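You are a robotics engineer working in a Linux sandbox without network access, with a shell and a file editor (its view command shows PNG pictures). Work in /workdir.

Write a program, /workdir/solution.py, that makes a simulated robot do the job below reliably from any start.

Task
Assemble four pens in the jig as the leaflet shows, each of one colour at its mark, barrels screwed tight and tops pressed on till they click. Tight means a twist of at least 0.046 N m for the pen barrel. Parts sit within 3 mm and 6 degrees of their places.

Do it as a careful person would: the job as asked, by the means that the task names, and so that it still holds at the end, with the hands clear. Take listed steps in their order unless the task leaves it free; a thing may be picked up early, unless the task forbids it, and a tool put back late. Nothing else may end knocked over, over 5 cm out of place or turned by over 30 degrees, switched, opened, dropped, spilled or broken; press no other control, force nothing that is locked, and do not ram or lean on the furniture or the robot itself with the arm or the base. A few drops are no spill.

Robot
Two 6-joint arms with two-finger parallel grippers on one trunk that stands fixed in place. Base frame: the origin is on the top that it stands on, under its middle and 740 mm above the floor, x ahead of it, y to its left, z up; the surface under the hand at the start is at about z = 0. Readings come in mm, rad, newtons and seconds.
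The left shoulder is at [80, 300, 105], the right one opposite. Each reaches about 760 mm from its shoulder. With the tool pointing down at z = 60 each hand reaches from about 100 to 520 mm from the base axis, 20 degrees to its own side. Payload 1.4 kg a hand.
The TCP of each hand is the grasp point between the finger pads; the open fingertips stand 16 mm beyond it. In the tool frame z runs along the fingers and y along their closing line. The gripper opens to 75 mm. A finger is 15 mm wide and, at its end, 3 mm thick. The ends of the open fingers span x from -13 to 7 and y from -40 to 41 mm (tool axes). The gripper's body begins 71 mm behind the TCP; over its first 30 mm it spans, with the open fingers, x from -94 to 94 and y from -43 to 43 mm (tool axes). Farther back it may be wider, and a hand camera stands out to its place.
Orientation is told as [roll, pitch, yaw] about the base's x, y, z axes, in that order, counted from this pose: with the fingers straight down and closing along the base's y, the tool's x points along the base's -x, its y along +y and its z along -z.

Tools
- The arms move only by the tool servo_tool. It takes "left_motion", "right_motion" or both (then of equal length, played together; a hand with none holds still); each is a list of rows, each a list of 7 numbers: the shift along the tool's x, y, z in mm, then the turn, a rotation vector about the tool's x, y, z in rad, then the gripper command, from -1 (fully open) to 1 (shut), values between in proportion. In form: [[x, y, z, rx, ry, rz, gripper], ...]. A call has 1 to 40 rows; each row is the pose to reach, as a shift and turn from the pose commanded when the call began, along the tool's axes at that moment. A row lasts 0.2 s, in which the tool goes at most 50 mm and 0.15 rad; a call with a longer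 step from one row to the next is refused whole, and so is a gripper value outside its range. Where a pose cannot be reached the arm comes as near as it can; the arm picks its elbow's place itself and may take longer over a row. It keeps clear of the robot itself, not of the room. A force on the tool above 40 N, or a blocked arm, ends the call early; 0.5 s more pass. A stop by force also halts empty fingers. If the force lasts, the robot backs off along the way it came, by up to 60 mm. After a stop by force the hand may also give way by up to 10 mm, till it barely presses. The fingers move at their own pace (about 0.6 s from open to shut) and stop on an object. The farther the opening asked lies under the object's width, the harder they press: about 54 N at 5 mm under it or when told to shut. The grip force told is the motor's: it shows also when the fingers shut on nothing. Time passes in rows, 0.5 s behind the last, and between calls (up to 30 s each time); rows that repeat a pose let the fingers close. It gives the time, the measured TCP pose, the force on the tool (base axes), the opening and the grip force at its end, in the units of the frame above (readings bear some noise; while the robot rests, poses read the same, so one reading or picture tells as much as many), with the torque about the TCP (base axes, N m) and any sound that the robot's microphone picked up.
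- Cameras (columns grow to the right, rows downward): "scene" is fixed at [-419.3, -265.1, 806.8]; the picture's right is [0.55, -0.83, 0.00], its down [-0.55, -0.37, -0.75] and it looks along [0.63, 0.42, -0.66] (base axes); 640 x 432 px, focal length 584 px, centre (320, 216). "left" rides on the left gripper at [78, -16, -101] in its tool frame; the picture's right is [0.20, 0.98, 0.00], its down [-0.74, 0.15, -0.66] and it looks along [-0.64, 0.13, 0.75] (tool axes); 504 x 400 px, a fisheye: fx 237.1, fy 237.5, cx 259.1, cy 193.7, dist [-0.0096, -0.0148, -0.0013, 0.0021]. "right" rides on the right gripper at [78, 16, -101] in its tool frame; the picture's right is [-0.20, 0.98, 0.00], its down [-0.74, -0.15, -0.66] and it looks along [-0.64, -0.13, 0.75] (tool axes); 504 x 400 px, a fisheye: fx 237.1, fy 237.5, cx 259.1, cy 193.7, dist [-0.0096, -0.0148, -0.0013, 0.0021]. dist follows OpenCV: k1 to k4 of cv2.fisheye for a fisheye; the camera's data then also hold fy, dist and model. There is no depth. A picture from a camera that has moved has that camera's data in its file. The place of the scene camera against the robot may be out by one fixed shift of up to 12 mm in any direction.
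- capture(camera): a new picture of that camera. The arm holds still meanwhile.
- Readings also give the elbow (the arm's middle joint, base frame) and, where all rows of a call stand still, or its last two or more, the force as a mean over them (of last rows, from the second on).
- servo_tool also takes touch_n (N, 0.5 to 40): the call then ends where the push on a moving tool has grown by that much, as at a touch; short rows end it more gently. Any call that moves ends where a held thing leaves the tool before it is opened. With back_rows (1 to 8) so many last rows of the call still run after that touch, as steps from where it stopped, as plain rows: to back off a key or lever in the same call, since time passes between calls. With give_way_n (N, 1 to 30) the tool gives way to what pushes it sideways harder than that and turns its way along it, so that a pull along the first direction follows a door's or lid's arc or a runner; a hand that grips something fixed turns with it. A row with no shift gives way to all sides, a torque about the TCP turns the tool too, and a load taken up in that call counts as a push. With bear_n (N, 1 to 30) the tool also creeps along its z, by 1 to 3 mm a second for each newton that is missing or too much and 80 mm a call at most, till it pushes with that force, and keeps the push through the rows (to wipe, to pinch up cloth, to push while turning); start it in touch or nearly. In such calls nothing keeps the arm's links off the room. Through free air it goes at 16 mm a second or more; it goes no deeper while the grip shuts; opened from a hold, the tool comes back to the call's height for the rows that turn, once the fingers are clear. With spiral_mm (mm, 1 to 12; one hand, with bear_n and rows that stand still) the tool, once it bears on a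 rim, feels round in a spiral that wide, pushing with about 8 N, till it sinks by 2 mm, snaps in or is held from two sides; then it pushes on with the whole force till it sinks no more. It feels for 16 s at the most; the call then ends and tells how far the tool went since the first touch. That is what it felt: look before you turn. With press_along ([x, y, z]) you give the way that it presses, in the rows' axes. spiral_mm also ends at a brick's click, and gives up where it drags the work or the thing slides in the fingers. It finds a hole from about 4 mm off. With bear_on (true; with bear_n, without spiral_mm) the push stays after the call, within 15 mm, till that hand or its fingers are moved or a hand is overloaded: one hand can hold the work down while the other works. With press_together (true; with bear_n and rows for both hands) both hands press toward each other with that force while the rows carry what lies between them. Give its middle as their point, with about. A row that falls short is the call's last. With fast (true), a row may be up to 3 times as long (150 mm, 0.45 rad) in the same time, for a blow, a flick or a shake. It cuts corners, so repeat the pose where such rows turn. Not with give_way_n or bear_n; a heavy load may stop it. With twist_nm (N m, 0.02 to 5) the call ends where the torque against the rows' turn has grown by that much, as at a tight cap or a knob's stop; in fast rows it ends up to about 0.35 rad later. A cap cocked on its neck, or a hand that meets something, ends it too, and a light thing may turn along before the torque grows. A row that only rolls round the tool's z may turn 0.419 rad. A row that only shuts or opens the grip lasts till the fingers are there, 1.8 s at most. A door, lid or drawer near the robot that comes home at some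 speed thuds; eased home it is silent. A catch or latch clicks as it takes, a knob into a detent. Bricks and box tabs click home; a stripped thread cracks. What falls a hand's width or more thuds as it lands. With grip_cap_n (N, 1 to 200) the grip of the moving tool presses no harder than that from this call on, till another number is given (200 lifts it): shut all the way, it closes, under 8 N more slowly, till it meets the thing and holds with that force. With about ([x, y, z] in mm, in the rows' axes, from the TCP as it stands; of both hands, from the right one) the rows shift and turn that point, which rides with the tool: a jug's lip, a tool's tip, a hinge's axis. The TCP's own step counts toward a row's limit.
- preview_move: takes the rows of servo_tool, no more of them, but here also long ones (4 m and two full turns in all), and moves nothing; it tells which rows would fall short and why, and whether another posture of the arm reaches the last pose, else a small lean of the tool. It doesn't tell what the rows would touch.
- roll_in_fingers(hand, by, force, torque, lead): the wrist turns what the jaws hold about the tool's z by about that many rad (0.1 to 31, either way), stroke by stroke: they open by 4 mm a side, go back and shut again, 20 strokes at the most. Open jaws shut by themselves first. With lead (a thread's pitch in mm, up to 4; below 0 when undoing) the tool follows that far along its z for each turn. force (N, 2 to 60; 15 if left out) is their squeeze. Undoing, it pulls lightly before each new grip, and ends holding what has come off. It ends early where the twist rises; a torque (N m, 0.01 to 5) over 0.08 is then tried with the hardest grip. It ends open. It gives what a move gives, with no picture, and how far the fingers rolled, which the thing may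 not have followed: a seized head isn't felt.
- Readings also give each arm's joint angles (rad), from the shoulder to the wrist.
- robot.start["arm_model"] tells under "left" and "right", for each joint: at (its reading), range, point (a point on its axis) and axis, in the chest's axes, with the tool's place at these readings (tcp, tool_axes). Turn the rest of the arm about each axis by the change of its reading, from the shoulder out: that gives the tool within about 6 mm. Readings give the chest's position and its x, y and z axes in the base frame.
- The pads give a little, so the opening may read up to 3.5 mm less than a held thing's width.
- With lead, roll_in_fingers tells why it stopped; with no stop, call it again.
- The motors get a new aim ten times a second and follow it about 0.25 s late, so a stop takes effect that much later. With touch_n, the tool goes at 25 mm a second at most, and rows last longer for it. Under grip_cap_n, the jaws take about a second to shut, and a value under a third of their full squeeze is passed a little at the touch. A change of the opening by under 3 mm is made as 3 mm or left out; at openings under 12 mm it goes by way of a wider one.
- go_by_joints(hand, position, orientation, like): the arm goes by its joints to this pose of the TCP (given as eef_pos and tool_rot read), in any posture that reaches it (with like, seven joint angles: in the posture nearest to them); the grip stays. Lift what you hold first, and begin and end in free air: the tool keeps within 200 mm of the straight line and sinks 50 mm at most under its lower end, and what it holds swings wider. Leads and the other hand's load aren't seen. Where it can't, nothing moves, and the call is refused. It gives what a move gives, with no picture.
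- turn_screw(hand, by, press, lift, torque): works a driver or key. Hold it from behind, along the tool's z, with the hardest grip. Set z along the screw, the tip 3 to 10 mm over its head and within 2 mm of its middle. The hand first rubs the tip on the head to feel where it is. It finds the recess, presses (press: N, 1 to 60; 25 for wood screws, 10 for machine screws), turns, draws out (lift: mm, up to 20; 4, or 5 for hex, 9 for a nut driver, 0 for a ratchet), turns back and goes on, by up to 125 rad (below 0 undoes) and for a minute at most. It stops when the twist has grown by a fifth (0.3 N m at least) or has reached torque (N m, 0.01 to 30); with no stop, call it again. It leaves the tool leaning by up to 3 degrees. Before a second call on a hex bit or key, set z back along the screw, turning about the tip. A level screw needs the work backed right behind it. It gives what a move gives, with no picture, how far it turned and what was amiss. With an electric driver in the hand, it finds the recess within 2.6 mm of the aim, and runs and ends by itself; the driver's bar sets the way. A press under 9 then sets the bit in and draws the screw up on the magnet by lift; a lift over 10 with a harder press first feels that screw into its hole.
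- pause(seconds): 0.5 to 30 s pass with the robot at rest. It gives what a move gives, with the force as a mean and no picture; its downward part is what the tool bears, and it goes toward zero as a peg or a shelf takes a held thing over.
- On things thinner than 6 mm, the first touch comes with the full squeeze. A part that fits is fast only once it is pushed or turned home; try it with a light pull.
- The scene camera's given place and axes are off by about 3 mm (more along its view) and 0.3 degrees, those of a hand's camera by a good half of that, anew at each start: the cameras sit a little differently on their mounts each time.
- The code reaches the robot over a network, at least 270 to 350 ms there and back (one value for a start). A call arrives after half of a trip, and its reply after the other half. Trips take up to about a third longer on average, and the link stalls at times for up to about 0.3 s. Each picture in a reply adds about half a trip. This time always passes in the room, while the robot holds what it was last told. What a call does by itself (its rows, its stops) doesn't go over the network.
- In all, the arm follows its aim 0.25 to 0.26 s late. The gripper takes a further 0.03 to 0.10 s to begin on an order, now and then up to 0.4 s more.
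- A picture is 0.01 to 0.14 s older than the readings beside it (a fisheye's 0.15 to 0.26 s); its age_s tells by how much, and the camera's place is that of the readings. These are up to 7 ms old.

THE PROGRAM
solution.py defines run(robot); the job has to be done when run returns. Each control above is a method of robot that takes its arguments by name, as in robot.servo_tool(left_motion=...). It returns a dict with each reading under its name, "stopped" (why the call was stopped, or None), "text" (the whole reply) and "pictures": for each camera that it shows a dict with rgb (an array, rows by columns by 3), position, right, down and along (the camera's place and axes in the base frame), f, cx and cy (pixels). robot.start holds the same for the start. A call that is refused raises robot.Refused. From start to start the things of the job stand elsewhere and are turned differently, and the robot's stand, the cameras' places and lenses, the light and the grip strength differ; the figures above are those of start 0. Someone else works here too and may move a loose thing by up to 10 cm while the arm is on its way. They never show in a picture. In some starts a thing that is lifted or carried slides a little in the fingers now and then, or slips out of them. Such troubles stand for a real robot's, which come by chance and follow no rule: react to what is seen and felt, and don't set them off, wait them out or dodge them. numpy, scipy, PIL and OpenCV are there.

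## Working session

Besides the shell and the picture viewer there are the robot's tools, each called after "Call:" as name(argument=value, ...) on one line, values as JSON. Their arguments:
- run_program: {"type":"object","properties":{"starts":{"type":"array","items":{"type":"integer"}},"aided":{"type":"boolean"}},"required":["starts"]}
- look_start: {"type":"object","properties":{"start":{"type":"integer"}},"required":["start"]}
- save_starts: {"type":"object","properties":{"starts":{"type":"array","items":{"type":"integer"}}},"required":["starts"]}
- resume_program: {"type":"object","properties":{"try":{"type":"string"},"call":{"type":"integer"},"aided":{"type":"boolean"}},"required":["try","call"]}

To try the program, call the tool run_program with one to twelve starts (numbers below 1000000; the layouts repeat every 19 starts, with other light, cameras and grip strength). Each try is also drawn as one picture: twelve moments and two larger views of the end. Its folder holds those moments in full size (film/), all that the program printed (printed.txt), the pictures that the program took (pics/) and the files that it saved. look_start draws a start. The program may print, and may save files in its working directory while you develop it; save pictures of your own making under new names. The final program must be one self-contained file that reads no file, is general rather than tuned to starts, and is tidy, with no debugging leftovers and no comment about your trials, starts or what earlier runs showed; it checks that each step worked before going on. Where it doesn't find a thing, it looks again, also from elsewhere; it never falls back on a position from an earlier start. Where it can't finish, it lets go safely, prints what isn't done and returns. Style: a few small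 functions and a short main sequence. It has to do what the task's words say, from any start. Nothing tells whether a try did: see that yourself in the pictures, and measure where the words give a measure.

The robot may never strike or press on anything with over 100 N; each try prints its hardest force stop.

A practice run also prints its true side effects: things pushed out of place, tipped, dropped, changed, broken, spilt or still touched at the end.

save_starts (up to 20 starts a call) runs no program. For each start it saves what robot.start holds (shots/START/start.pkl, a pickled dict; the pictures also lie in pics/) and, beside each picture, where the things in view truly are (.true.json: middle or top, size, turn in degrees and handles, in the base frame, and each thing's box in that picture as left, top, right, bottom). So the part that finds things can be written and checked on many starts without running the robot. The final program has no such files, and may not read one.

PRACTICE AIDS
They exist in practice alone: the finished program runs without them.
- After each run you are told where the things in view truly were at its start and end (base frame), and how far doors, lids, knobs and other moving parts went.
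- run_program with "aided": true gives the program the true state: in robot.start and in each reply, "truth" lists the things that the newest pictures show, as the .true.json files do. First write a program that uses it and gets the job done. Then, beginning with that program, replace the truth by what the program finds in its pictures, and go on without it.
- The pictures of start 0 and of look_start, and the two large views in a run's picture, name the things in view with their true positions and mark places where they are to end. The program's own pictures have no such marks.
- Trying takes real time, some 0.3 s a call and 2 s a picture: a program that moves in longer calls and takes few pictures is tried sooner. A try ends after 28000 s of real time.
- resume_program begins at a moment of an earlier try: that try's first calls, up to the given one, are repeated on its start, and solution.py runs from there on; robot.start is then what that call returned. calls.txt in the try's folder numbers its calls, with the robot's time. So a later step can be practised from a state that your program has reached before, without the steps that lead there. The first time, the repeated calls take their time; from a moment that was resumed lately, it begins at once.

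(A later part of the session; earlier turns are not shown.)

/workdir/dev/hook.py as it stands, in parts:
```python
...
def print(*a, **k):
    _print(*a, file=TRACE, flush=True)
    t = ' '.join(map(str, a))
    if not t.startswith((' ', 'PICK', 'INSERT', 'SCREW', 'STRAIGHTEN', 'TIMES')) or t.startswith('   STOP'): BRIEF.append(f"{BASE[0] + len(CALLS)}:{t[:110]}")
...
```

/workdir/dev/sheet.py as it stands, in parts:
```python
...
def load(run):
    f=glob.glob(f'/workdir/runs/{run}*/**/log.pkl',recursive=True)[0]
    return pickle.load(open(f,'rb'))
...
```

View /tmp/end.png

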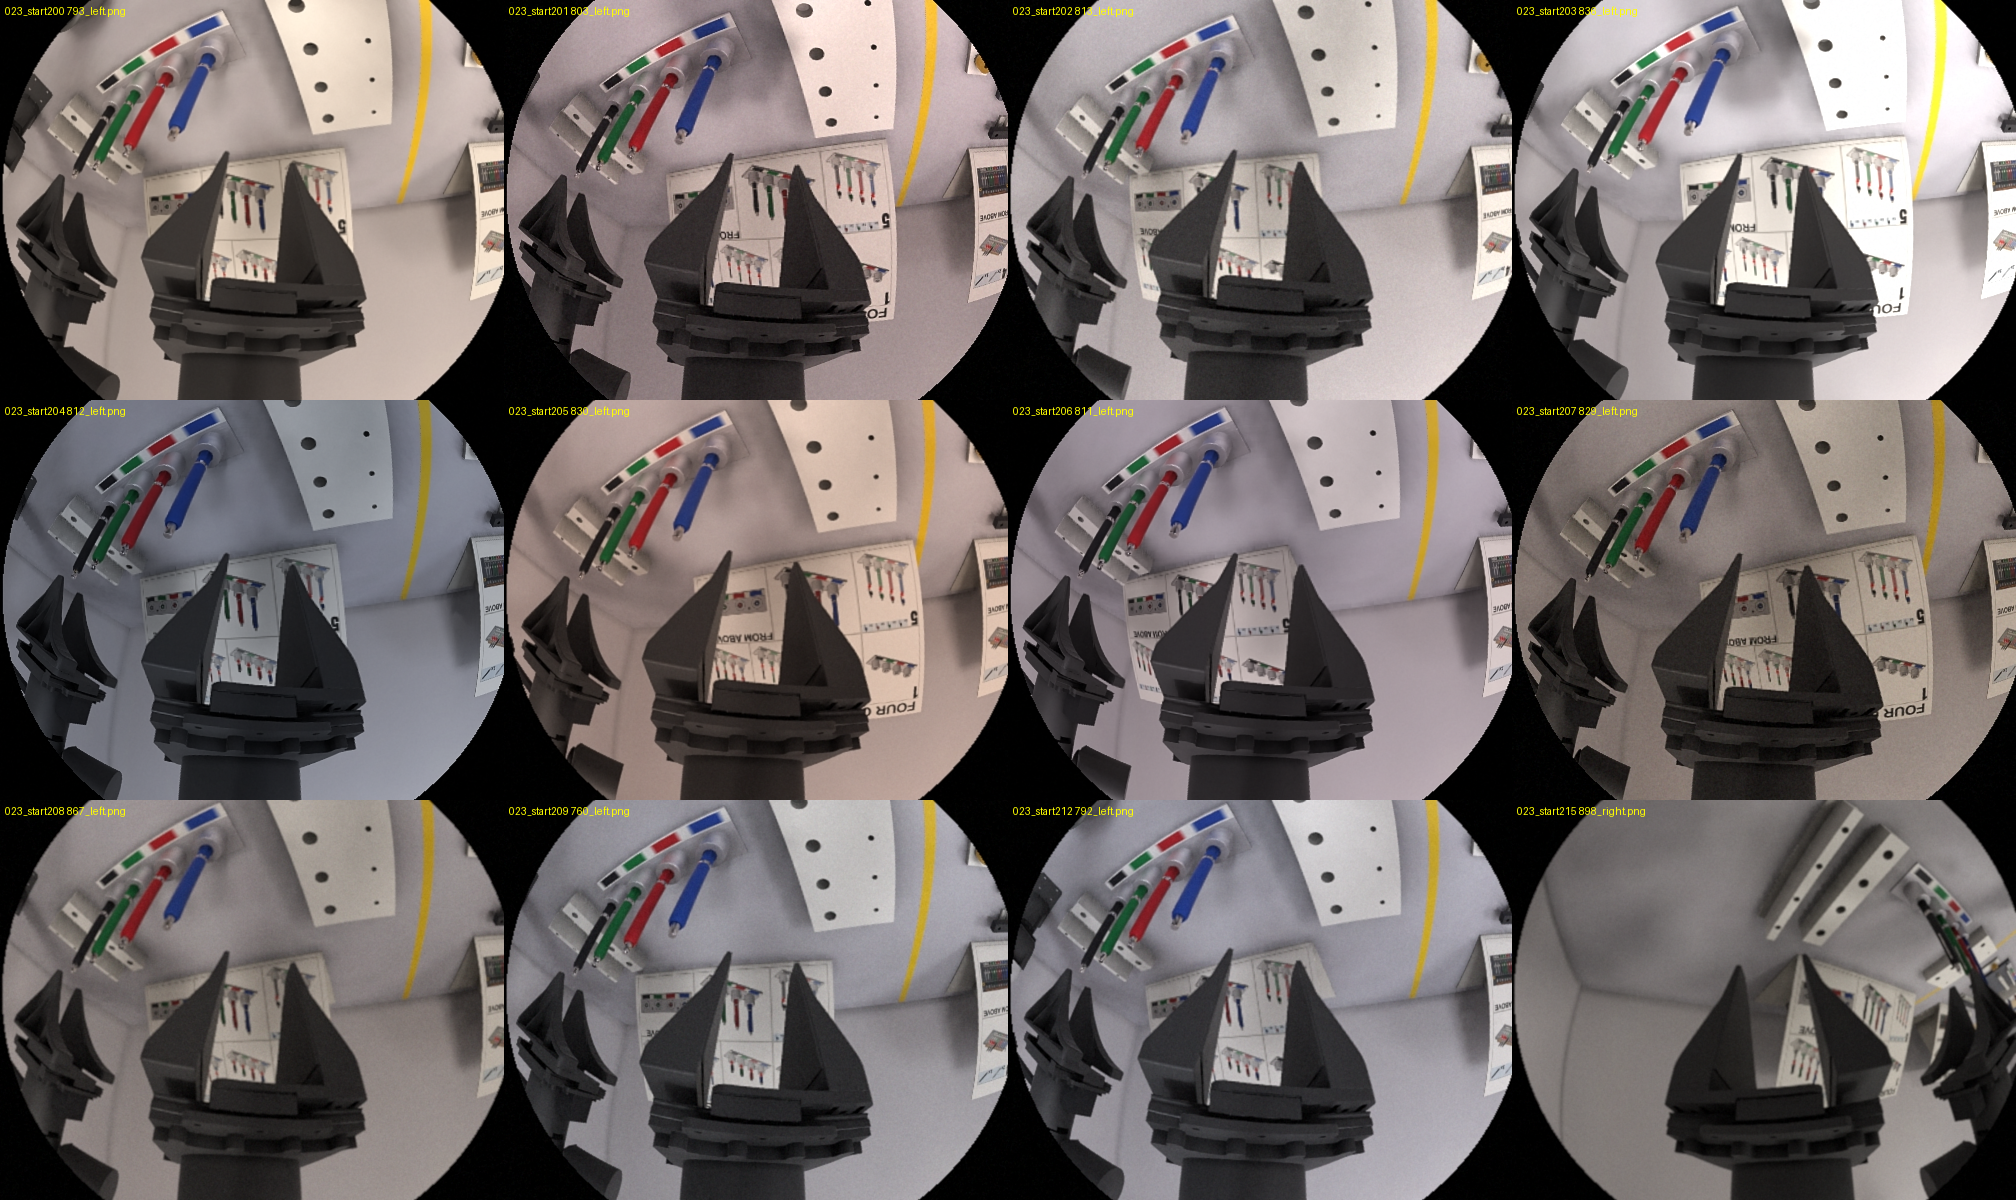

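```bash
cd /workdir/runs/023_start215; ls pics | grep png | sort -n | tail -4; cat /tmp/slide.py; cd /workdir/dev; python3 /tmp/slide.py 022 2>&1 | tail -30
```

```text
891_left.png
892_right.png
897_left.png
898_right.png
import re,sys,glob,numpy as np
for d in sorted(sum((glob.glob(f'/workdir/runs/{r}_*') for r in sys.argv[1:]),[])):
    out=[];contact=False
    try: f=open(d+'/trace.txt')
    except: continue
    for l in f:
        m=re.match(r'(PICK|INSERT) (\w+ \w+)',l)
        if m: name=m[2];contact=False
        if 'lower' in l: contact=True
        m=re.search(r'look (\d+).* hold \[(.*?)\] \[(.*?)\]',l)
        if m and not contact:
            h=np.array(m[2].split(),float)
            if abs(h[2])>2.6 or abs(h[0])>2.8: out.append((name,m[1],h.round(1).tolist()))
    print(d[-14:],out)
s/022_start108 [('red grip', '27', [0.4, -0.2, -2.7]), ('black refill', '41', [-1.4, -0.2, 2.6]), ('black refill', '42', [-1.8, -0.1, 2.7])]
s/022_start114 [('black barrel', '79', [4.8, -0.2, 10.0]), ('black barrel', '80', [5.1, -0.2, 9.8])]
s/022_start140 [('black grip', '5', [-1.8, 0.1, -2.6])]
s/022_start143 []
s/022_start146 []
s/022_start151 [('red grip', '26', [-1.0, -0.0, -2.9]), ('black top', '160', [-1.6, -0.0, 3.5]), ('black top', '161', [-2.3, 0.1, 3.2])]
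s/022_start155 []
s/022_start162 []
```

```bash
cd /workdir/runs/023_start215; python3 - <<'E'
from PIL import Image
import glob,os
fs=sorted(glob.glob('pics/*_left.png'),key=lambda p:int(os.path.basename(p).split('_')[0]))
a=Image.open(fs[-1]).convert('RGB'); b=Image.open(sorted(glob.glob('film/*.png'))[-1]).convert('RGB')
S=Image.new('RGB',(a.width+b.width,max(a.height,b.height))); S.paste(a,(0,0)); S.paste(b,(a.width,0)); S.save('/tmp/e215.png')
E
```

```text
(no output)
```

View /tmp/e215.png

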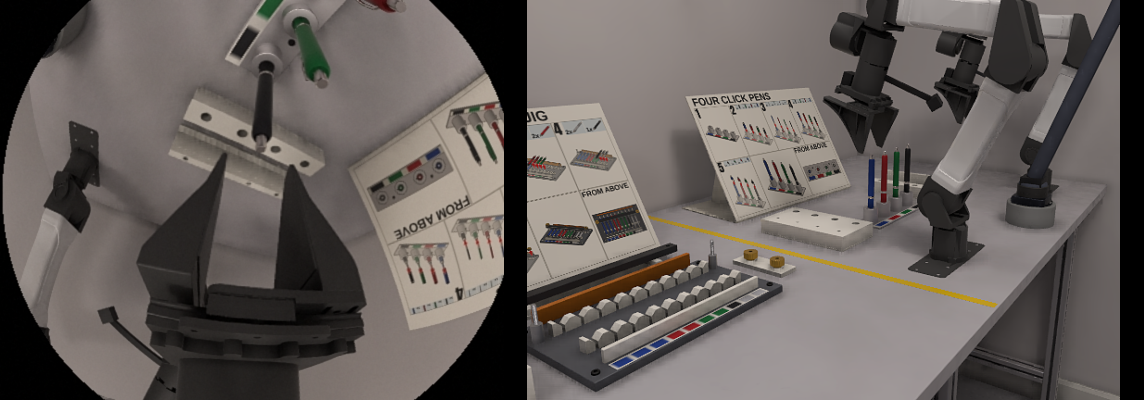

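```bash
cd /workdir/runs/022_start114; n=$(grep -n "PICK black barrel" trace.txt | head -1 | cut -d: -f1); sed -n "$n,$((n+40))p" trace.txt | cut -c1-260; cd /workdir/dev; python3 /tmp/slide.py 017 018 019 020 021 2>&1 | cut -c1-330
```

```text
PICK black barrel call 358 robot None real 838
  plan [('right', 12, 40), ('right', 12, 68), ('right', 12, 11), ('right', 12, 97), ('left', 19, -39), ('left', 19, -68), ('left', 26, -11), ('left', 19, -97)]
  look 76 call 362 sup 61/837 miss [ 6.68  0.22 34.17] foot 3.0 lean [0. 0.] off [-11.  14. -15. -12.  27.  30.] sock  TRUE ([205.0, -160.0, 38.0], -90.0, 0, [3.0, 73.0])
    settle [-0.73  0.15 -0.92] [ 0.82 -1.1   4.5  -3.34 -0.97  5.94]
  look 77 call 364 sup 56/707 miss [-0.54 -0.45 -1.11] foot 3.0 lean [ 0. -0.] off [-13.  13. -13. -15.  26.  28.] sock  TRUE ([205.0, -160.0, 38.0], -90.0, 0, [3.0, 73.0])
    settle [-0.02  0.35  0.01] [ 2.32 -0.95  0.72 -1.63  0.99 -0.94]
  look 78 call 366 sup 56/714 miss [ 0.   -0.23  0.2 ] foot 3.0 lean [0. 0.] off [-12.  11. -13. -14.  27.  28.] sock  TRUE ([205.0, -160.0, 38.0], -90.0, 0, [3.0, 73.0])
    grip (0, 25) 12.6 23.3
INSERT black barrel call 368 robot 1058.3 real 855
  look 79 call 374 sup 164/2015 miss [-4.15 -4.27 55.59] lean [0.01 0.02] hold [ 4.84 -0.17 10.01] [-0.24  0.  ] pen [0.3  0.42] foot 119.6 TRUE ([226.0, -67.0, 154.0], -78.0, 1, [119.0, 189.0])
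    settle [-0.32  0.    0.44] [ 1.01  0.57 -2.52  2.73  0.26 -0.15]
  look 80 call 377 sup 163/2013 miss [-1.77  2.45 58.19] lean [ 0. -0.] hold [ 5.07 -0.16  9.81] [-0.24  0.  ] pen [0.25 0.46] foot 122.2 TRUE ([228.0, -61.0, 157.0], -78.0, 0, [122.0, 192.0])
  lower 107 got 106.8 off [-0.66  0.7 ] F [-0.2, 1.4, -0.9] w 12.6
  lower 78 got 77.3 off [-0.77  0.57] F [-0.3, 0.0, -1.2] w 12.6
    settle [-0.03  0.26  0.54] [ 0.33  1.8  -4.1   3.26  0.07  2.09]
  look 81 call 382 sup 153/1864 miss [0.33 0.61 6.57] lean [0. 0.] hold [ 5.08 -0.14  9.75] [-0.24  0.  ] pen [ 0.41 -0.22] foot 70.6 TRUE ([231.0, -63.0, 105.0], -78.0, 0, [70.0, 140.0])
  lower 55 got 59.3 off [-0.27  0.51] F [2.2, 1.4, 3.6] w 12.6
  lower 55 got 59.4 off [-0.07  0.4 ] F [0.1, 1.4, 3.0] w 12.6
    grip (36,) 35.5 0.1
  look 82 call 388 sup 201/1877 miss [13.07 -0.34 35.18] foot 59.0 lean [0. 0.] off [ -7.   7. -10. -12.  30.  34.] sock [ 0.32 -0.29] TRUE ([230.0, -64.0, 94.0], -79.0, 0, [59.0, 129.0])
  match [0.9  0.86 0.8  0.74 0.7  0.66 0.62 0.59 0.56 0.53 0.51 0.48]
SCREW blue barrel call 388 robot None real 889
  look 83 call 395 sup 83/1251 miss [-1.26 -2.52 24.7 ] foot 59.0 lean [ 0.   -0.01] off [ 15.  -5.   1. -52.  22.  -0.] sock [ 0.48 -0.2 ] TRUE ([230.0, 104.0, 94.0], -65.0, 0, [59.0, 129.0])
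    settle [ 0.65 -0.48  0.9 ] [ 0.87 -0.65 -3.47  0.25  1.97 -1.46]
  look 84 call 398 sup 85/1154 miss [ 0.81 -0.4  -8.3 ] foot 59.0 lean [ 0.   -0.01] off [ 13.  -4.   1. -52.  20.  -1.] sock [ 0.57 -0.28] TRUE ([230.0, 104.0, 94.0], -65.0, 0, [59.0, 129.0])
    settle [-0.12  0.34 -0.28] [-0.37  0.92  0.46  0.94  1.04  2.81]
  look 85 call 401 sup 83/1147 miss [-0.01  0.39 -9.26] foot 59.0 lean [ 0.   -0.01] off [ 15.  -4.   1. -53.  20.  -2.] sock [ 0.52 -0.23] TRUE ([230.0, 104.0, 94.0], -65.0, 0, [59.0, 129.0])
    settle [-0.24  0.62 -0.36] [-1.   -1.44  3.28 -0.9  -1.16 -3.88]
  look 86 call 404 sup 81/1142 miss [-0.83 -0.45 -9.48] foot 59.0 lean [ 0. -0.] off [ 15.  -6.   3. -55.  21.  -0.] sock [ 0.46 -0.14] TRUE ([230.0, 104.0, 94.0], -65.0, 0, [59.0, 129.0])
    settle [ 0.37 -0.14 -0.09] [-0.37  2.49 -2.33  1.07  0.24 -0.89]
  look 87 call 407 sup 85/1148 miss [ 0.38 -0.38 -9.03] foot 59.0 lean [ 0. -0.] off [ 14.  -3.   0. -53.  21.  -1.] sock [ 0.55 -0.21] TRUE ([230.0, 104.0, 94.0], -65.0, 0, [59.0, 129.0])
    roll 32 () -0.152 [-1.59  0.5  -0.55] [ 3. -1.  4.  5.  1. 15.] 31.8 0.1
    roll 0 (np.float64(28.0),) -0.149 [1.23 0.69 2.67] [ -2.  -6.  -4.   6.   5. -15.] 12.6 27.0
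    roll 32 () -0.167 [ 0.23 -0.13 -1.21] [ 2. -4.  8. -7.  4. 17.] 31.4 0.0
    roll 0 (np.float64(28.0),) -0.109 [ 0.92 -0.02  2.51] [ -1.  -8.  -1.   1.   3. -11.] 12.6 24.9
    roll 32 () -0.171 [ 1.5  -1.75 -0.05] [ 2. -1.  0. -7.  2. 17.] 32.6 0.1
    roll 0 (np.float64(28.0),) -0.109 [0.71 0.38 3.16] [  0.  -6.  -6.   7.   4. -11.] 12.6 26.0
    roll 32 () -0.183 [ 1.02 -0.94  0.15] [ 2. -4.  2. -6.  4. 18.] 31.8 0.0
    roll 0 (np.float64(28.0),) -0.128 [0.41 0.18 3.5 ] [  0. -10.  -4.   6.   2. -13.] 12.6 25.4
    roll 32 () -0.19 [ 1.   -1.65 -0.26] [ 3. -2.  2. -7.  2. 19.] 31.8 0.1
    roll 0 (np.float64(28.0),) -0.134 [0.49 0.27 3.19] [  2.  -9.  -3.   6.   5. -13.] 12.6 24.0
ns/017_start13 [('blue grip', '20', [-0.1, -0.1, -2.6])]
ns/017_start19 [('black grip', '3', [-1.8, -0.0, -2.9]), ('green grip', '9', [-0.8, -0.2, -3.7]), ('green grip', '10', [-0.7, -0.2, -3.4])]
ns/017_start21 []
ns/017_start22 []
ns/017_start25 [('black grip', '4', [-1.3, -0.0, -2.7]), ('blue grip', '20', [-1.7, -0.0, -2.7]), ('blue grip', '21', [-1.9, -0.1, -3.4]), ('red refill', '37', [-0.4, -0.2, 3.3]), ('red refill', '38', [-0.6, -0.2, 3.0])]
ns/017_start27 [('blue barrel', '60', [1.8, 0.5, -2.6]), ('blue barrel', '61', [1.6, 0.5, -2.9]), ('blue barrel', '63', [2.1, 0.4, -2.6]), ('blue barrel', '64', [2.3, 0.4, -2.8]), ('blue barrel', '65', [2.4, 0.4, -3.0]), ('blue barrel', '67', [2.4, 0.4, -3.5]), ('blue barrel', '68', [2.4, 0.4, -3.0]), ('blue barrel', '69', [1.9,
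ns/017_start28 [('black grip', '3', [-0.4, -0.1, -3.3]), ('black grip', '4', [-0.9, -0.1, -2.7]), ('blue grip', '19', [0.6, -0.0, -2.8]), ('blue grip', '22', [0.3, -0.1, -2.7]), ('blue grip', '23', [0.1, -0.1, -2.8]), ('blue barrel', '56', [1.2, 0.5, -2.8]), ('blue barrel', '57', [1.2, 0.5, -2.8]), ('blue barrel', '58', [1.7, 0.
ns/017_start29 [('blue barrel', '47', [-0.0, 0.2, -2.8]), ('blue barrel', '52', [0.7, 0.3, -3.8]), ('blue barrel', '53', [0.7, 0.3, -3.7]), ('red barrel', '59', [1.4, 0.1, -3.1]), ('red barrel', '60', [2.2, 0.2, -3.6])]
ns/017_start31 [('black grip', '3', [-2.2, -0.1, -2.8]), ('black grip', '4', [-3.0, -0.1, -3.3]), ('black grip', '5', [-3.4, -0.1, -2.7]), ('blue grip', '21', [-1.3, -0.2, -3.3]), ('blue grip', '22', [-1.5, -0.2, -2.9]), ('blue barrel', '54', [1.1, 0.1, -2.8]), ('blue barrel', '60', [1.5, 0.3, -3.8]), ('blue barrel', '61', [1.5,
ns/017_start33 [('black grip', '3', [-2.3, -0.1, -3.3]), ('black grip', '4', [-2.4, -0.1, -3.2]), ('blue grip', '20', [-0.6, -0.1, -3.0]), ('green barrel', '65', [1.4, 0.1, -3.1]), ('green barrel', '66', [2.2, 0.2, -4.2]), ('green top', '106', [2.9, 0.2, -1.1]), ('green top', '107', [3.0, 0.2, -1.5])]
ns/019_start22 [('blue barrel', '47', [2.1, 0.0, 4.6]), ('blue barrel', '48', [2.0, 0.1, 3.3]), ('blue barrel', '49', [1.8, 0.1, 2.9])]
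ns/019_start25 []
ns/019_start27 [('blue barrel', '48', [-0.2, -0.0, 3.0]), ('blue barrel', '49', [-0.4, -0.0, 2.8]), ('blue barrel', '50', [-0.2, -0.0, 2.8])]
ns/019_start28 [('blue barrel', '48', [2.2, -0.0, 4.4]), ('blue barrel', '49', [2.5, -0.0, 3.9]), ('blue barrel', '50', [2.5, -0.0, 4.1])]
ns/019_start29 [('blue barrel', '47', [2.3, 0.0, 2.6])]
ns/019_start31 [('black grip', '5', [-1.9, -0.1, -2.7]), ('blue barrel', '51', [2.2, 0.0, 4.1]), ('blue barrel', '52', [2.2, -0.1, 3.8]), ('blue barrel', '53', [2.5, -0.1, 4.1])]
ns/019_start40 [('green grip', '10', [0.4, -0.1, -2.8]), ('blue barrel', '50', [2.5, 0.0, 4.6]), ('blue barrel', '51', [2.6, 0.0, 4.5])]
ns/019_start41 [('blue barrel', '49', [1.9, -0.0, 3.5]), ('blue barrel', '50', [2.0, -0.0, 3.5]), ('blue barrel', '51', [2.0, -0.0, 3.3]), ('green top', '120', [1.1, 0.0, -2.7])]
ns/019_start44 [('red top', '103', [1.1, 0.1, -2.6])]
ns/019_start45 [('blue barrel', '49', [1.3, -0.1, 3.5]), ('blue barrel', '50', [1.5, -0.0, 3.2]), ('blue barrel', '51', [1.5, -0.0, 3.0]), ('blue barrel', '52', [1.5, -0.0, 3.1])]
ns/019_start50 [('green grip', '11', [-0.9, -0.2, -3.1])]
ns/019_start51 []
ns/020_start25 []
ns/020_start27 []
ns/020_start28 [('black grip', '3', [-1.7, -0.1, -2.9]), ('black grip', '4', [-2.0, -0.1, -2.8]), ('blue barrel', '50', [4.4, -0.0, 8.7]), ('blue barrel', '51', [4.6, -0.1, 8.1]), ('blue barrel', '52', [4.6, -0.1, 8.2])]
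ns/020_start45 [('blue barrel', '60', [2.5, -0.0, 4.6]), ('blue barrel', '61', [2.7, -0.0, 4.6]), ('blue barrel', '62', [2.9, -0.0, 4.5]), ('blue barrel', '63', [3.0, 0.0, 4.6])]
ns/020_start60 [('blue barrel', '53', [2.2, -0.0, 4.3]), ('blue barrel', '54', [2.3, -0.0, 4.3]), ('blue barrel', '55', [2.5, 0.0, 4.0])]
ns/020_start62 [('blue barrel', '61', [-0.4, 0.1, 2.7])]
ns/020_start63 []
ns/020_start66 [('blue barrel', '57', [2.8, -0.0, 4.3]), ('blue barrel', '58', [2.9, -0.0, 4.0]), ('blue barrel', '59', [3.0, -0.0, 3.8])]
ns/020_start67 [('blue barrel', '47', [1.8, -0.0, 4.4]), ('blue barrel', '48', [1.6, -0.0, 3.7]), ('blue barrel', '49', [1.7, -0.0, 4.3])]
ns/020_start69 [('blue refill', '52', [-0.5, -0.3, 2.9]), ('blue refill', '53', [-1.0, -0.3, 2.7]), ('blue barrel', '61', [3.3, 0.0, 6.2]), ('blue barrel', '62', [3.1, -0.0, 6.0]), ('blue barrel', '63', [3.0, 0.1, 4.7])]
ns/020_start70 [('blue barrel', '59', [0.6, -0.2, -2.8]), ('blue barrel', '60', [0.8, -0.3, -2.7])]
ns/020_start71 [('black grip', '4', [-1.6, 0.0, -2.8]), ('blue barrel', '55', [1.8, -0.0, 3.9]), ('blue barrel', '56', [1.8, -0.0, 3.7]), ('blue barrel', '57', [1.7, -0.1, 3.7])]
s/021_start100 [('blue refill', '64', [-0.4, -0.1, 2.6])]
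s/021_start101 []
s/021_start105 []
s/021_start107 []
s/021_start108 []
s/021_start114 []
s/021_start117 []
s/021_start121 []
s/021_start123 [('green grip', '8', [0.0, -0.1, -3.0])]
s/021_start128 []
s/021_start129 [('blue barrel', '57', [2.7, 0.1, 4.6]), ('blue barrel', '58', [2.5, 0.1, 3.6])]
s/021_start131 [('red refill', '55', [1.0, -0.2, 2.6]), ('red refill', '56', [1.0, -0.2, 2.7])]
```

```bash
cd /workdir/dev; cat hook.py
```

```text
import sys, pickle, copy, time, glob
np.set_printoptions(suppress=True, linewidth=200, precision=2)
LOG = []
_print = print
TRACE = open('trace.txt', 'w')
BRIEF = []
def print(*a, **k):
    _print(*a, file=TRACE, flush=True)
    t = ' '.join(map(str, a))
    if not t.startswith((' ', 'PICK', 'INSERT', 'SCREW', 'STRAIGHTEN', 'TIMES')) or t.startswith('   STOP'): BRIEF.append(f"{BASE[0] + len(CALLS)}:{t[:110]}")
CALLS = []
BASE = [0]
TIMES = {}
T0 = time.time()
def snap(bench, tag, views=None):
    views = views or bench.views
    LOG.append(dict(tag=tag, time=bench.arms[0].reply.get('time'), call=BASE[0] + len(CALLS),
        views=[dict(picture=v.picture, pose=v.pose.copy(), hand=v.hand.pose.copy(), width=v.width if hasattr(v,'width') else 75, side=v.arm.side, joints=v.joints, truth=getattr(v,'truth',None)) for v in views],
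        bodies=[(k, b.kind, b.colour, b.pose.copy()) for k, row in bench.rows.items() for b in row],
        pens={c: [p.kind for p in pen] for c, pen in bench.pens.items()}, wobbles={c: [(f.twists, f.amount.copy()) for f in fs] for c, fs in bench.wobbles.items()},
        arms=[dict({k: copy.deepcopy(v) for k, v in vars(a).items() if k not in ('robot', 'held', 'reply')}, held=str(a.held)) for a in bench.arms]))
def revive(robot, run, k):
    e = pickle.load(open(sorted(glob.glob(f'/workdir/runs/{run}*/log.pkl'))[-1], 'rb'))['log'][k]
    b = Bench.__new__(Bench); b.rows = {}; BASE[0] = e['call']
    for row, kind, c, p in e['bodies']:
        b.rows.setdefault(row, []).append(Body(kind, c, FIXTURES[row] if kind == 'fixture' else SHAPES[kind], p))
    b.pens = {c: [b.part(kind, c) for kind in pen] for c, pen in e['pens'].items()}
    b.wobbles = {}
    for c, fs in e['wobbles'].items():
        b.wobbles[c] = [Freedom(m, f[0].T) for m, f in zip((b.pens[c], b.pens[c][-1:]), fs)]
        for w, f in zip(b.wobbles[c], fs): w.amount = f[1]
    b.arms = []
    for d in e['arms']:
        a = Arm.__new__(Arm); vars(a).update(d); a.robot = robot; a.reply = {}
        a.held = next((x for x in b.bodies if str(x) == d['held']), None); b.arms.append(a)
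    return b
class Spy:
    def __init__(s, robot): s.r = robot; s.start = robot.start; s.Refused = robot.Refused; s.last = None; s.t = robot.start.get('time', 0)
    def __getattr__(s, name):
        def call(**kw):
            t = time.time()
            d = getattr(s.r, name)(**kw); s.last = d
            T = TIMES.setdefault(name, [0, 0., 0]); T[0] += 1; T[1] += time.time() - t; T[2] += len(kw.get('left_motion', kw.get('right_motion', [])))
            CALLS.append((name, kw, {k: v for k, v in d.items() if k != 'pictures'}))
            if d.get('stopped'): print('   STOP', name, d['stopped'])
            extra = [l for l in d.get('text', '').split('\n') if any(w in l.lower() for w in ('sound', 'heard', 'short', 'slip', 'left the'))]
            if extra: print('   TEXT', BASE[0] + len(CALLS), extra)
            return d
        return call
_view = Arm.view
def view_(s):
    v = _view(s); v.width = s.width; v.truth = s.robot.last.get('truth'); return v
Arm.view = view_
_centre = Bench.centre
def centre_(s, views):
    _centre(s, views); snap(s, 'survey', views)
    for k, row in s.rows.items():
        print(' ', k, row[0].pose[:2, 3], np.degrees(bearing(row[0].pose[:, 0])).round(1), [b.colour for b in row[1:]],
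              np.degrees([bearing(b.pose[:, 0]) for b in row[1:]]) % 60 if k == 'grip' else '')
    for v in views: print(' ', v.arm.side, 1000 * (v.arm.inverse(v.hand.pose, v.joints) - v.joints))
    for a in s.arms: print(' mount', (a.mount - a.nominal_mount)[:3, 3])
Bench.centre = centre_
def dump():
    print('TIMES', TIMES, 'total', time.time() - T0, 'cpu', time.process_time())
    _print('; '.join(BRIEF)[:600], '| real %.0f' % (time.time() - T0))
    pickle.dump(dict(log=LOG, calls=CALLS), open('log.pkl', 'wb'))

STATE = dict(part=None, step='')
def truth_of(bench, part):
    T = [t for v in bench.views for t in (v.truth or []) if part.kind in t['name']]
    if T:
        t = min(T, key=lambda t: norm(np.array(t['centre']) - part.point({'grip': 30, 'refill': 49, 'barrel': 35, 'top': 27}[part.kind]) + (11, -2, 0)))
        return t['centre'], t['yaw'], t['tilt'], t['foot_top_z']
_look = Bench.look
def look_(s, arms, *a, **k):
    r = _look(s, arms, *a, **k); part = STATE['part']; snap(s, f"{STATE['step']} {part}"); arm = arms[0]
    msg = f"  look {len(LOG) - 1} call {LOG[-1]['call']} sup {s.support.get(part, 0):.0f}/{sum(s.support.values()):.0f}"
    if arm.held is part and part:
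        rc = RECIPES[part.kind]; m = on_axis(s, part.colour, rc.mouth)[:3, 3]
        msg += f" miss {nose(arm, part) - m} lean {part.pose[:2, 2]} hold {apply(inv(PINCH) @ arm.hold, Z * rc.pinch)} {arm.hold[:2, 2]} pen {(m - s.socket(part.colour)[:3, 3])[:2]} foot {part.point(0)[2]:.1f}"
    elif part:
        msg += f" miss {apply(inv(arm.pose @ PINCH), part.point(RECIPES[part.kind].pinch))} foot {part.point(0)[2]:.1f} lean {part.pose[:2, 2]} off {(1000 * arm.offset).round()} sock {(part.point(40) - s.socket(part.colour)[:3, 3])[:2] if s.at_pen(part) else ''}"
    if part and truth_of(s, part): msg += f" TRUE {truth_of(s, part)}"
    print(msg); return r
Bench.look = look_
def trace(name, before=None, after=None, owner=None):
    f = getattr(owner, name) if owner else globals()[name]
    def g(*a, **k):
        if before: before(*a, **k)
        r = f(*a, **k)
        if after: after(r, *a, **k)
        return r
    if owner: setattr(owner, name, g)
    else: globals()[name] = g
def begin(step):
    def f(bench, *a, **k):
        part = next((x for x in a if isinstance(x, Body)), None) or bench.pens[a[0]][2]
        STATE.update(part=part, step=step); print(f"{step.upper()} {part} call {BASE[0] + len(CALLS)} robot {CALLS[-1][2].get('time') if CALLS else 0} real {time.time() - T0:.0f}", flush=True)
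    return f
for name in ('pick', 'insert', 'screw'): trace(name, begin(name))
trace('set_upright', lambda *a: print('  UPRIGHT'))
trace('feel', after=lambda r, bench, arm, part, *a: print('  FEEL', nose(arm, part)))
_match = match
def match(views, part, pose, bodies):
    r = _match(views, part, pose, bodies)
    if sys._getframe(2).f_code.co_name == 'sits': MATCH.append(r)
    if len(MATCH) == 12: print('  match', np.array(MATCH)); MATCH.clear()
    return r
MATCH = []
trace('plan_grasps', after=lambda R, *a: print('  plan', [(r[0].side, int(np.degrees(np.arccos(-r[1][2, 2]))), int(np.degrees(bearing(-r[1][:3, 0])))) for r in R]))
trace('lower', after=lambda r, bench, arm, part, height, *a, **k: print(f"  lower {height} got {r:.1f} off {(nose(arm, part) - on_axis(bench, part.colour, height)[:3, 3])[:2]} F {arm.reply[arm.side + '_wrist_force']} w {arm.width}"))
trace('settle', after=lambda r, arm, *a, **k: print('    settle', (arm.pose - arm.aimed_pose)[:3, 3], 1000 * (arm.joints - arm.aim)), owner=Arm)
trace('roll', after=lambda r, arm, pose, swing, opening, *a: print('    roll', opening, a, round(r, 3), (arm.pose - arm.aimed_pose)[:3, 3], (1000 * (arm.joints - arm.aim)).round(), arm.width, arm.reply[arm.side + '_gripper_force']), owner=Arm)
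trace('press', after=lambda r, arm, q, F: print('    press', F, arm.reply[arm.side + '_wrist_force'], (1000 * (arm.joints - q)).round(), arm.heard), owner=Arm)
trace('grip', after=lambda r, arm, *a: print('    grip', a, arm.width, arm.reply[arm.side + '_gripper_force']), owner=Arm)
def post_mortem(bench):
    part = STATE['part']
    r = bench.arms[0].robot
    for cam in ('scene', 'left', 'right'):
        d = r.capture(camera=cam)
        cv2.imwrite(f'trouble_{BASE[0] + len(CALLS)}_{cam}.png', d['pictures'][cam]['rgb'][..., ::-1])
        print('  truth', cam, [(t['name'], t['centre'], t['yaw'], t['tilt']) for t in d.get('truth') or [] if part.kind in t['name']])
    snap(bench, f'trouble {part}')
trace('back_off', post_mortem)
_run = run
def run(robot):
    try: _run(Spy(robot))
    except Exception as e:
        import traceback; traceback.print_exc(file=TRACE); print('CRASH', repr(e))
    finally: dump()
```

```bash
cd /workdir/runs; cat > /tmp/loose.py <<'E'
import pickle,glob,sys,re,numpy as np
for d in sorted(glob.glob(f'/workdir/runs/{sys.argv[1]}_*')):
    L=pickle.load(open(d+'/log.pkl','rb'))['log']
    socks=[ (c,p) for k,kind,c,p in L[0]['bodies'] if kind=='mark']
    hist={}
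    for e in L:
        for v in e['views']:
            T=v['truth'] or []
            for b in T:
                if b['name']=='pen barrel' and abs(b['centre'][2]-91)<1.6:
                    g=[t for t in T if t['name']=='pen grip' and np.hypot(*(np.array(t['centre'])-b['centre'])[:2])<6]
                    if g: hist.setdefault(round(b['centre'][1]/28),[]).append(int(round((b['yaw']-g[0]['yaw']+180)%360-180)))
    out=[]
    for k,h in sorted(hist.items()):
        out.append((h[0],min(h),max(h),h[-1]))
    print(d[-12:],out)
E
python3 /tmp/loose.py 022; grep -h HARD 022_start114/trace.txt | cut -c1-260
```

```text
022_start108 [(9, 9, 9, 9), (35, 35, 35, 35), (-17, -17, -17, -17), (-8, -8, -8, -8)]
022_start114 [(12, 12, 12, 12), (7, 6, 7, 7), (22, 22, 22, 22), (96, 96, 96, 96)]
022_start140 [(2, 1, 2, 1), (8, 8, 8, 8), (-37, -38, -37, -37), (36, 36, 36, 36)]
022_start143 [(-31, -31, -31, -31), (26, 25, 26, 25), (-30, -31, -30, -31), (43, 42, 43, 42)]
022_start146 [(27, 26, 27, 26), (24, 24, 24, 24), (-70, -71, -70, -71), (1, 0, 1, 1)]
022_start151 [(15, 15, 16, 16), (11, 10, 11, 10), (-42, -42, -42, -42), (97, 97, 98, 97)]
022_start155 [(-44, -44, -44, -44), (16, 15, 16, 16), (-29, -30, -29, -29), (33, 33, 33, 33)]
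022_start162 [(-51, -51, -50, -50), (37, 37, 37, 37), (-34, -34, -33, -34), (32, 31, 32, 32)]
  HARD blue barrel left [{'grip': -146.0, 'barrel': -51.0}, (np.float64(0.041), 53.5), (np.float64(0.048), 53.9), (np.float64(0.028), 54.3)] {'grip': -147.0, 'barrel': -51.0}
  HARD red barrel left [{'grip': -87.0, 'barrel': -65.0}, (np.float64(0.115), 54.0), (np.float64(0.118), 54.1), (np.float64(0.102), 54.0)] {'grip': -89.0, 'barrel': -67.0}
  HARD green barrel right [{'grip': -90.0, 'barrel': -83.0}, (np.float64(0.126), 54.2), (np.float64(0.107), 53.7), (np.float64(0.107), 53.7)] {'grip': -87.0, 'barrel': -80.0}
  HARD black barrel right [{'grip': -88.0, 'barrel': -76.0}, (np.float64(0.104), 54.2), (np.float64(0.133), 53.7), (np.float64(0.144), 54.3)] {'grip': -87.0, 'barrel': -75.0}
```

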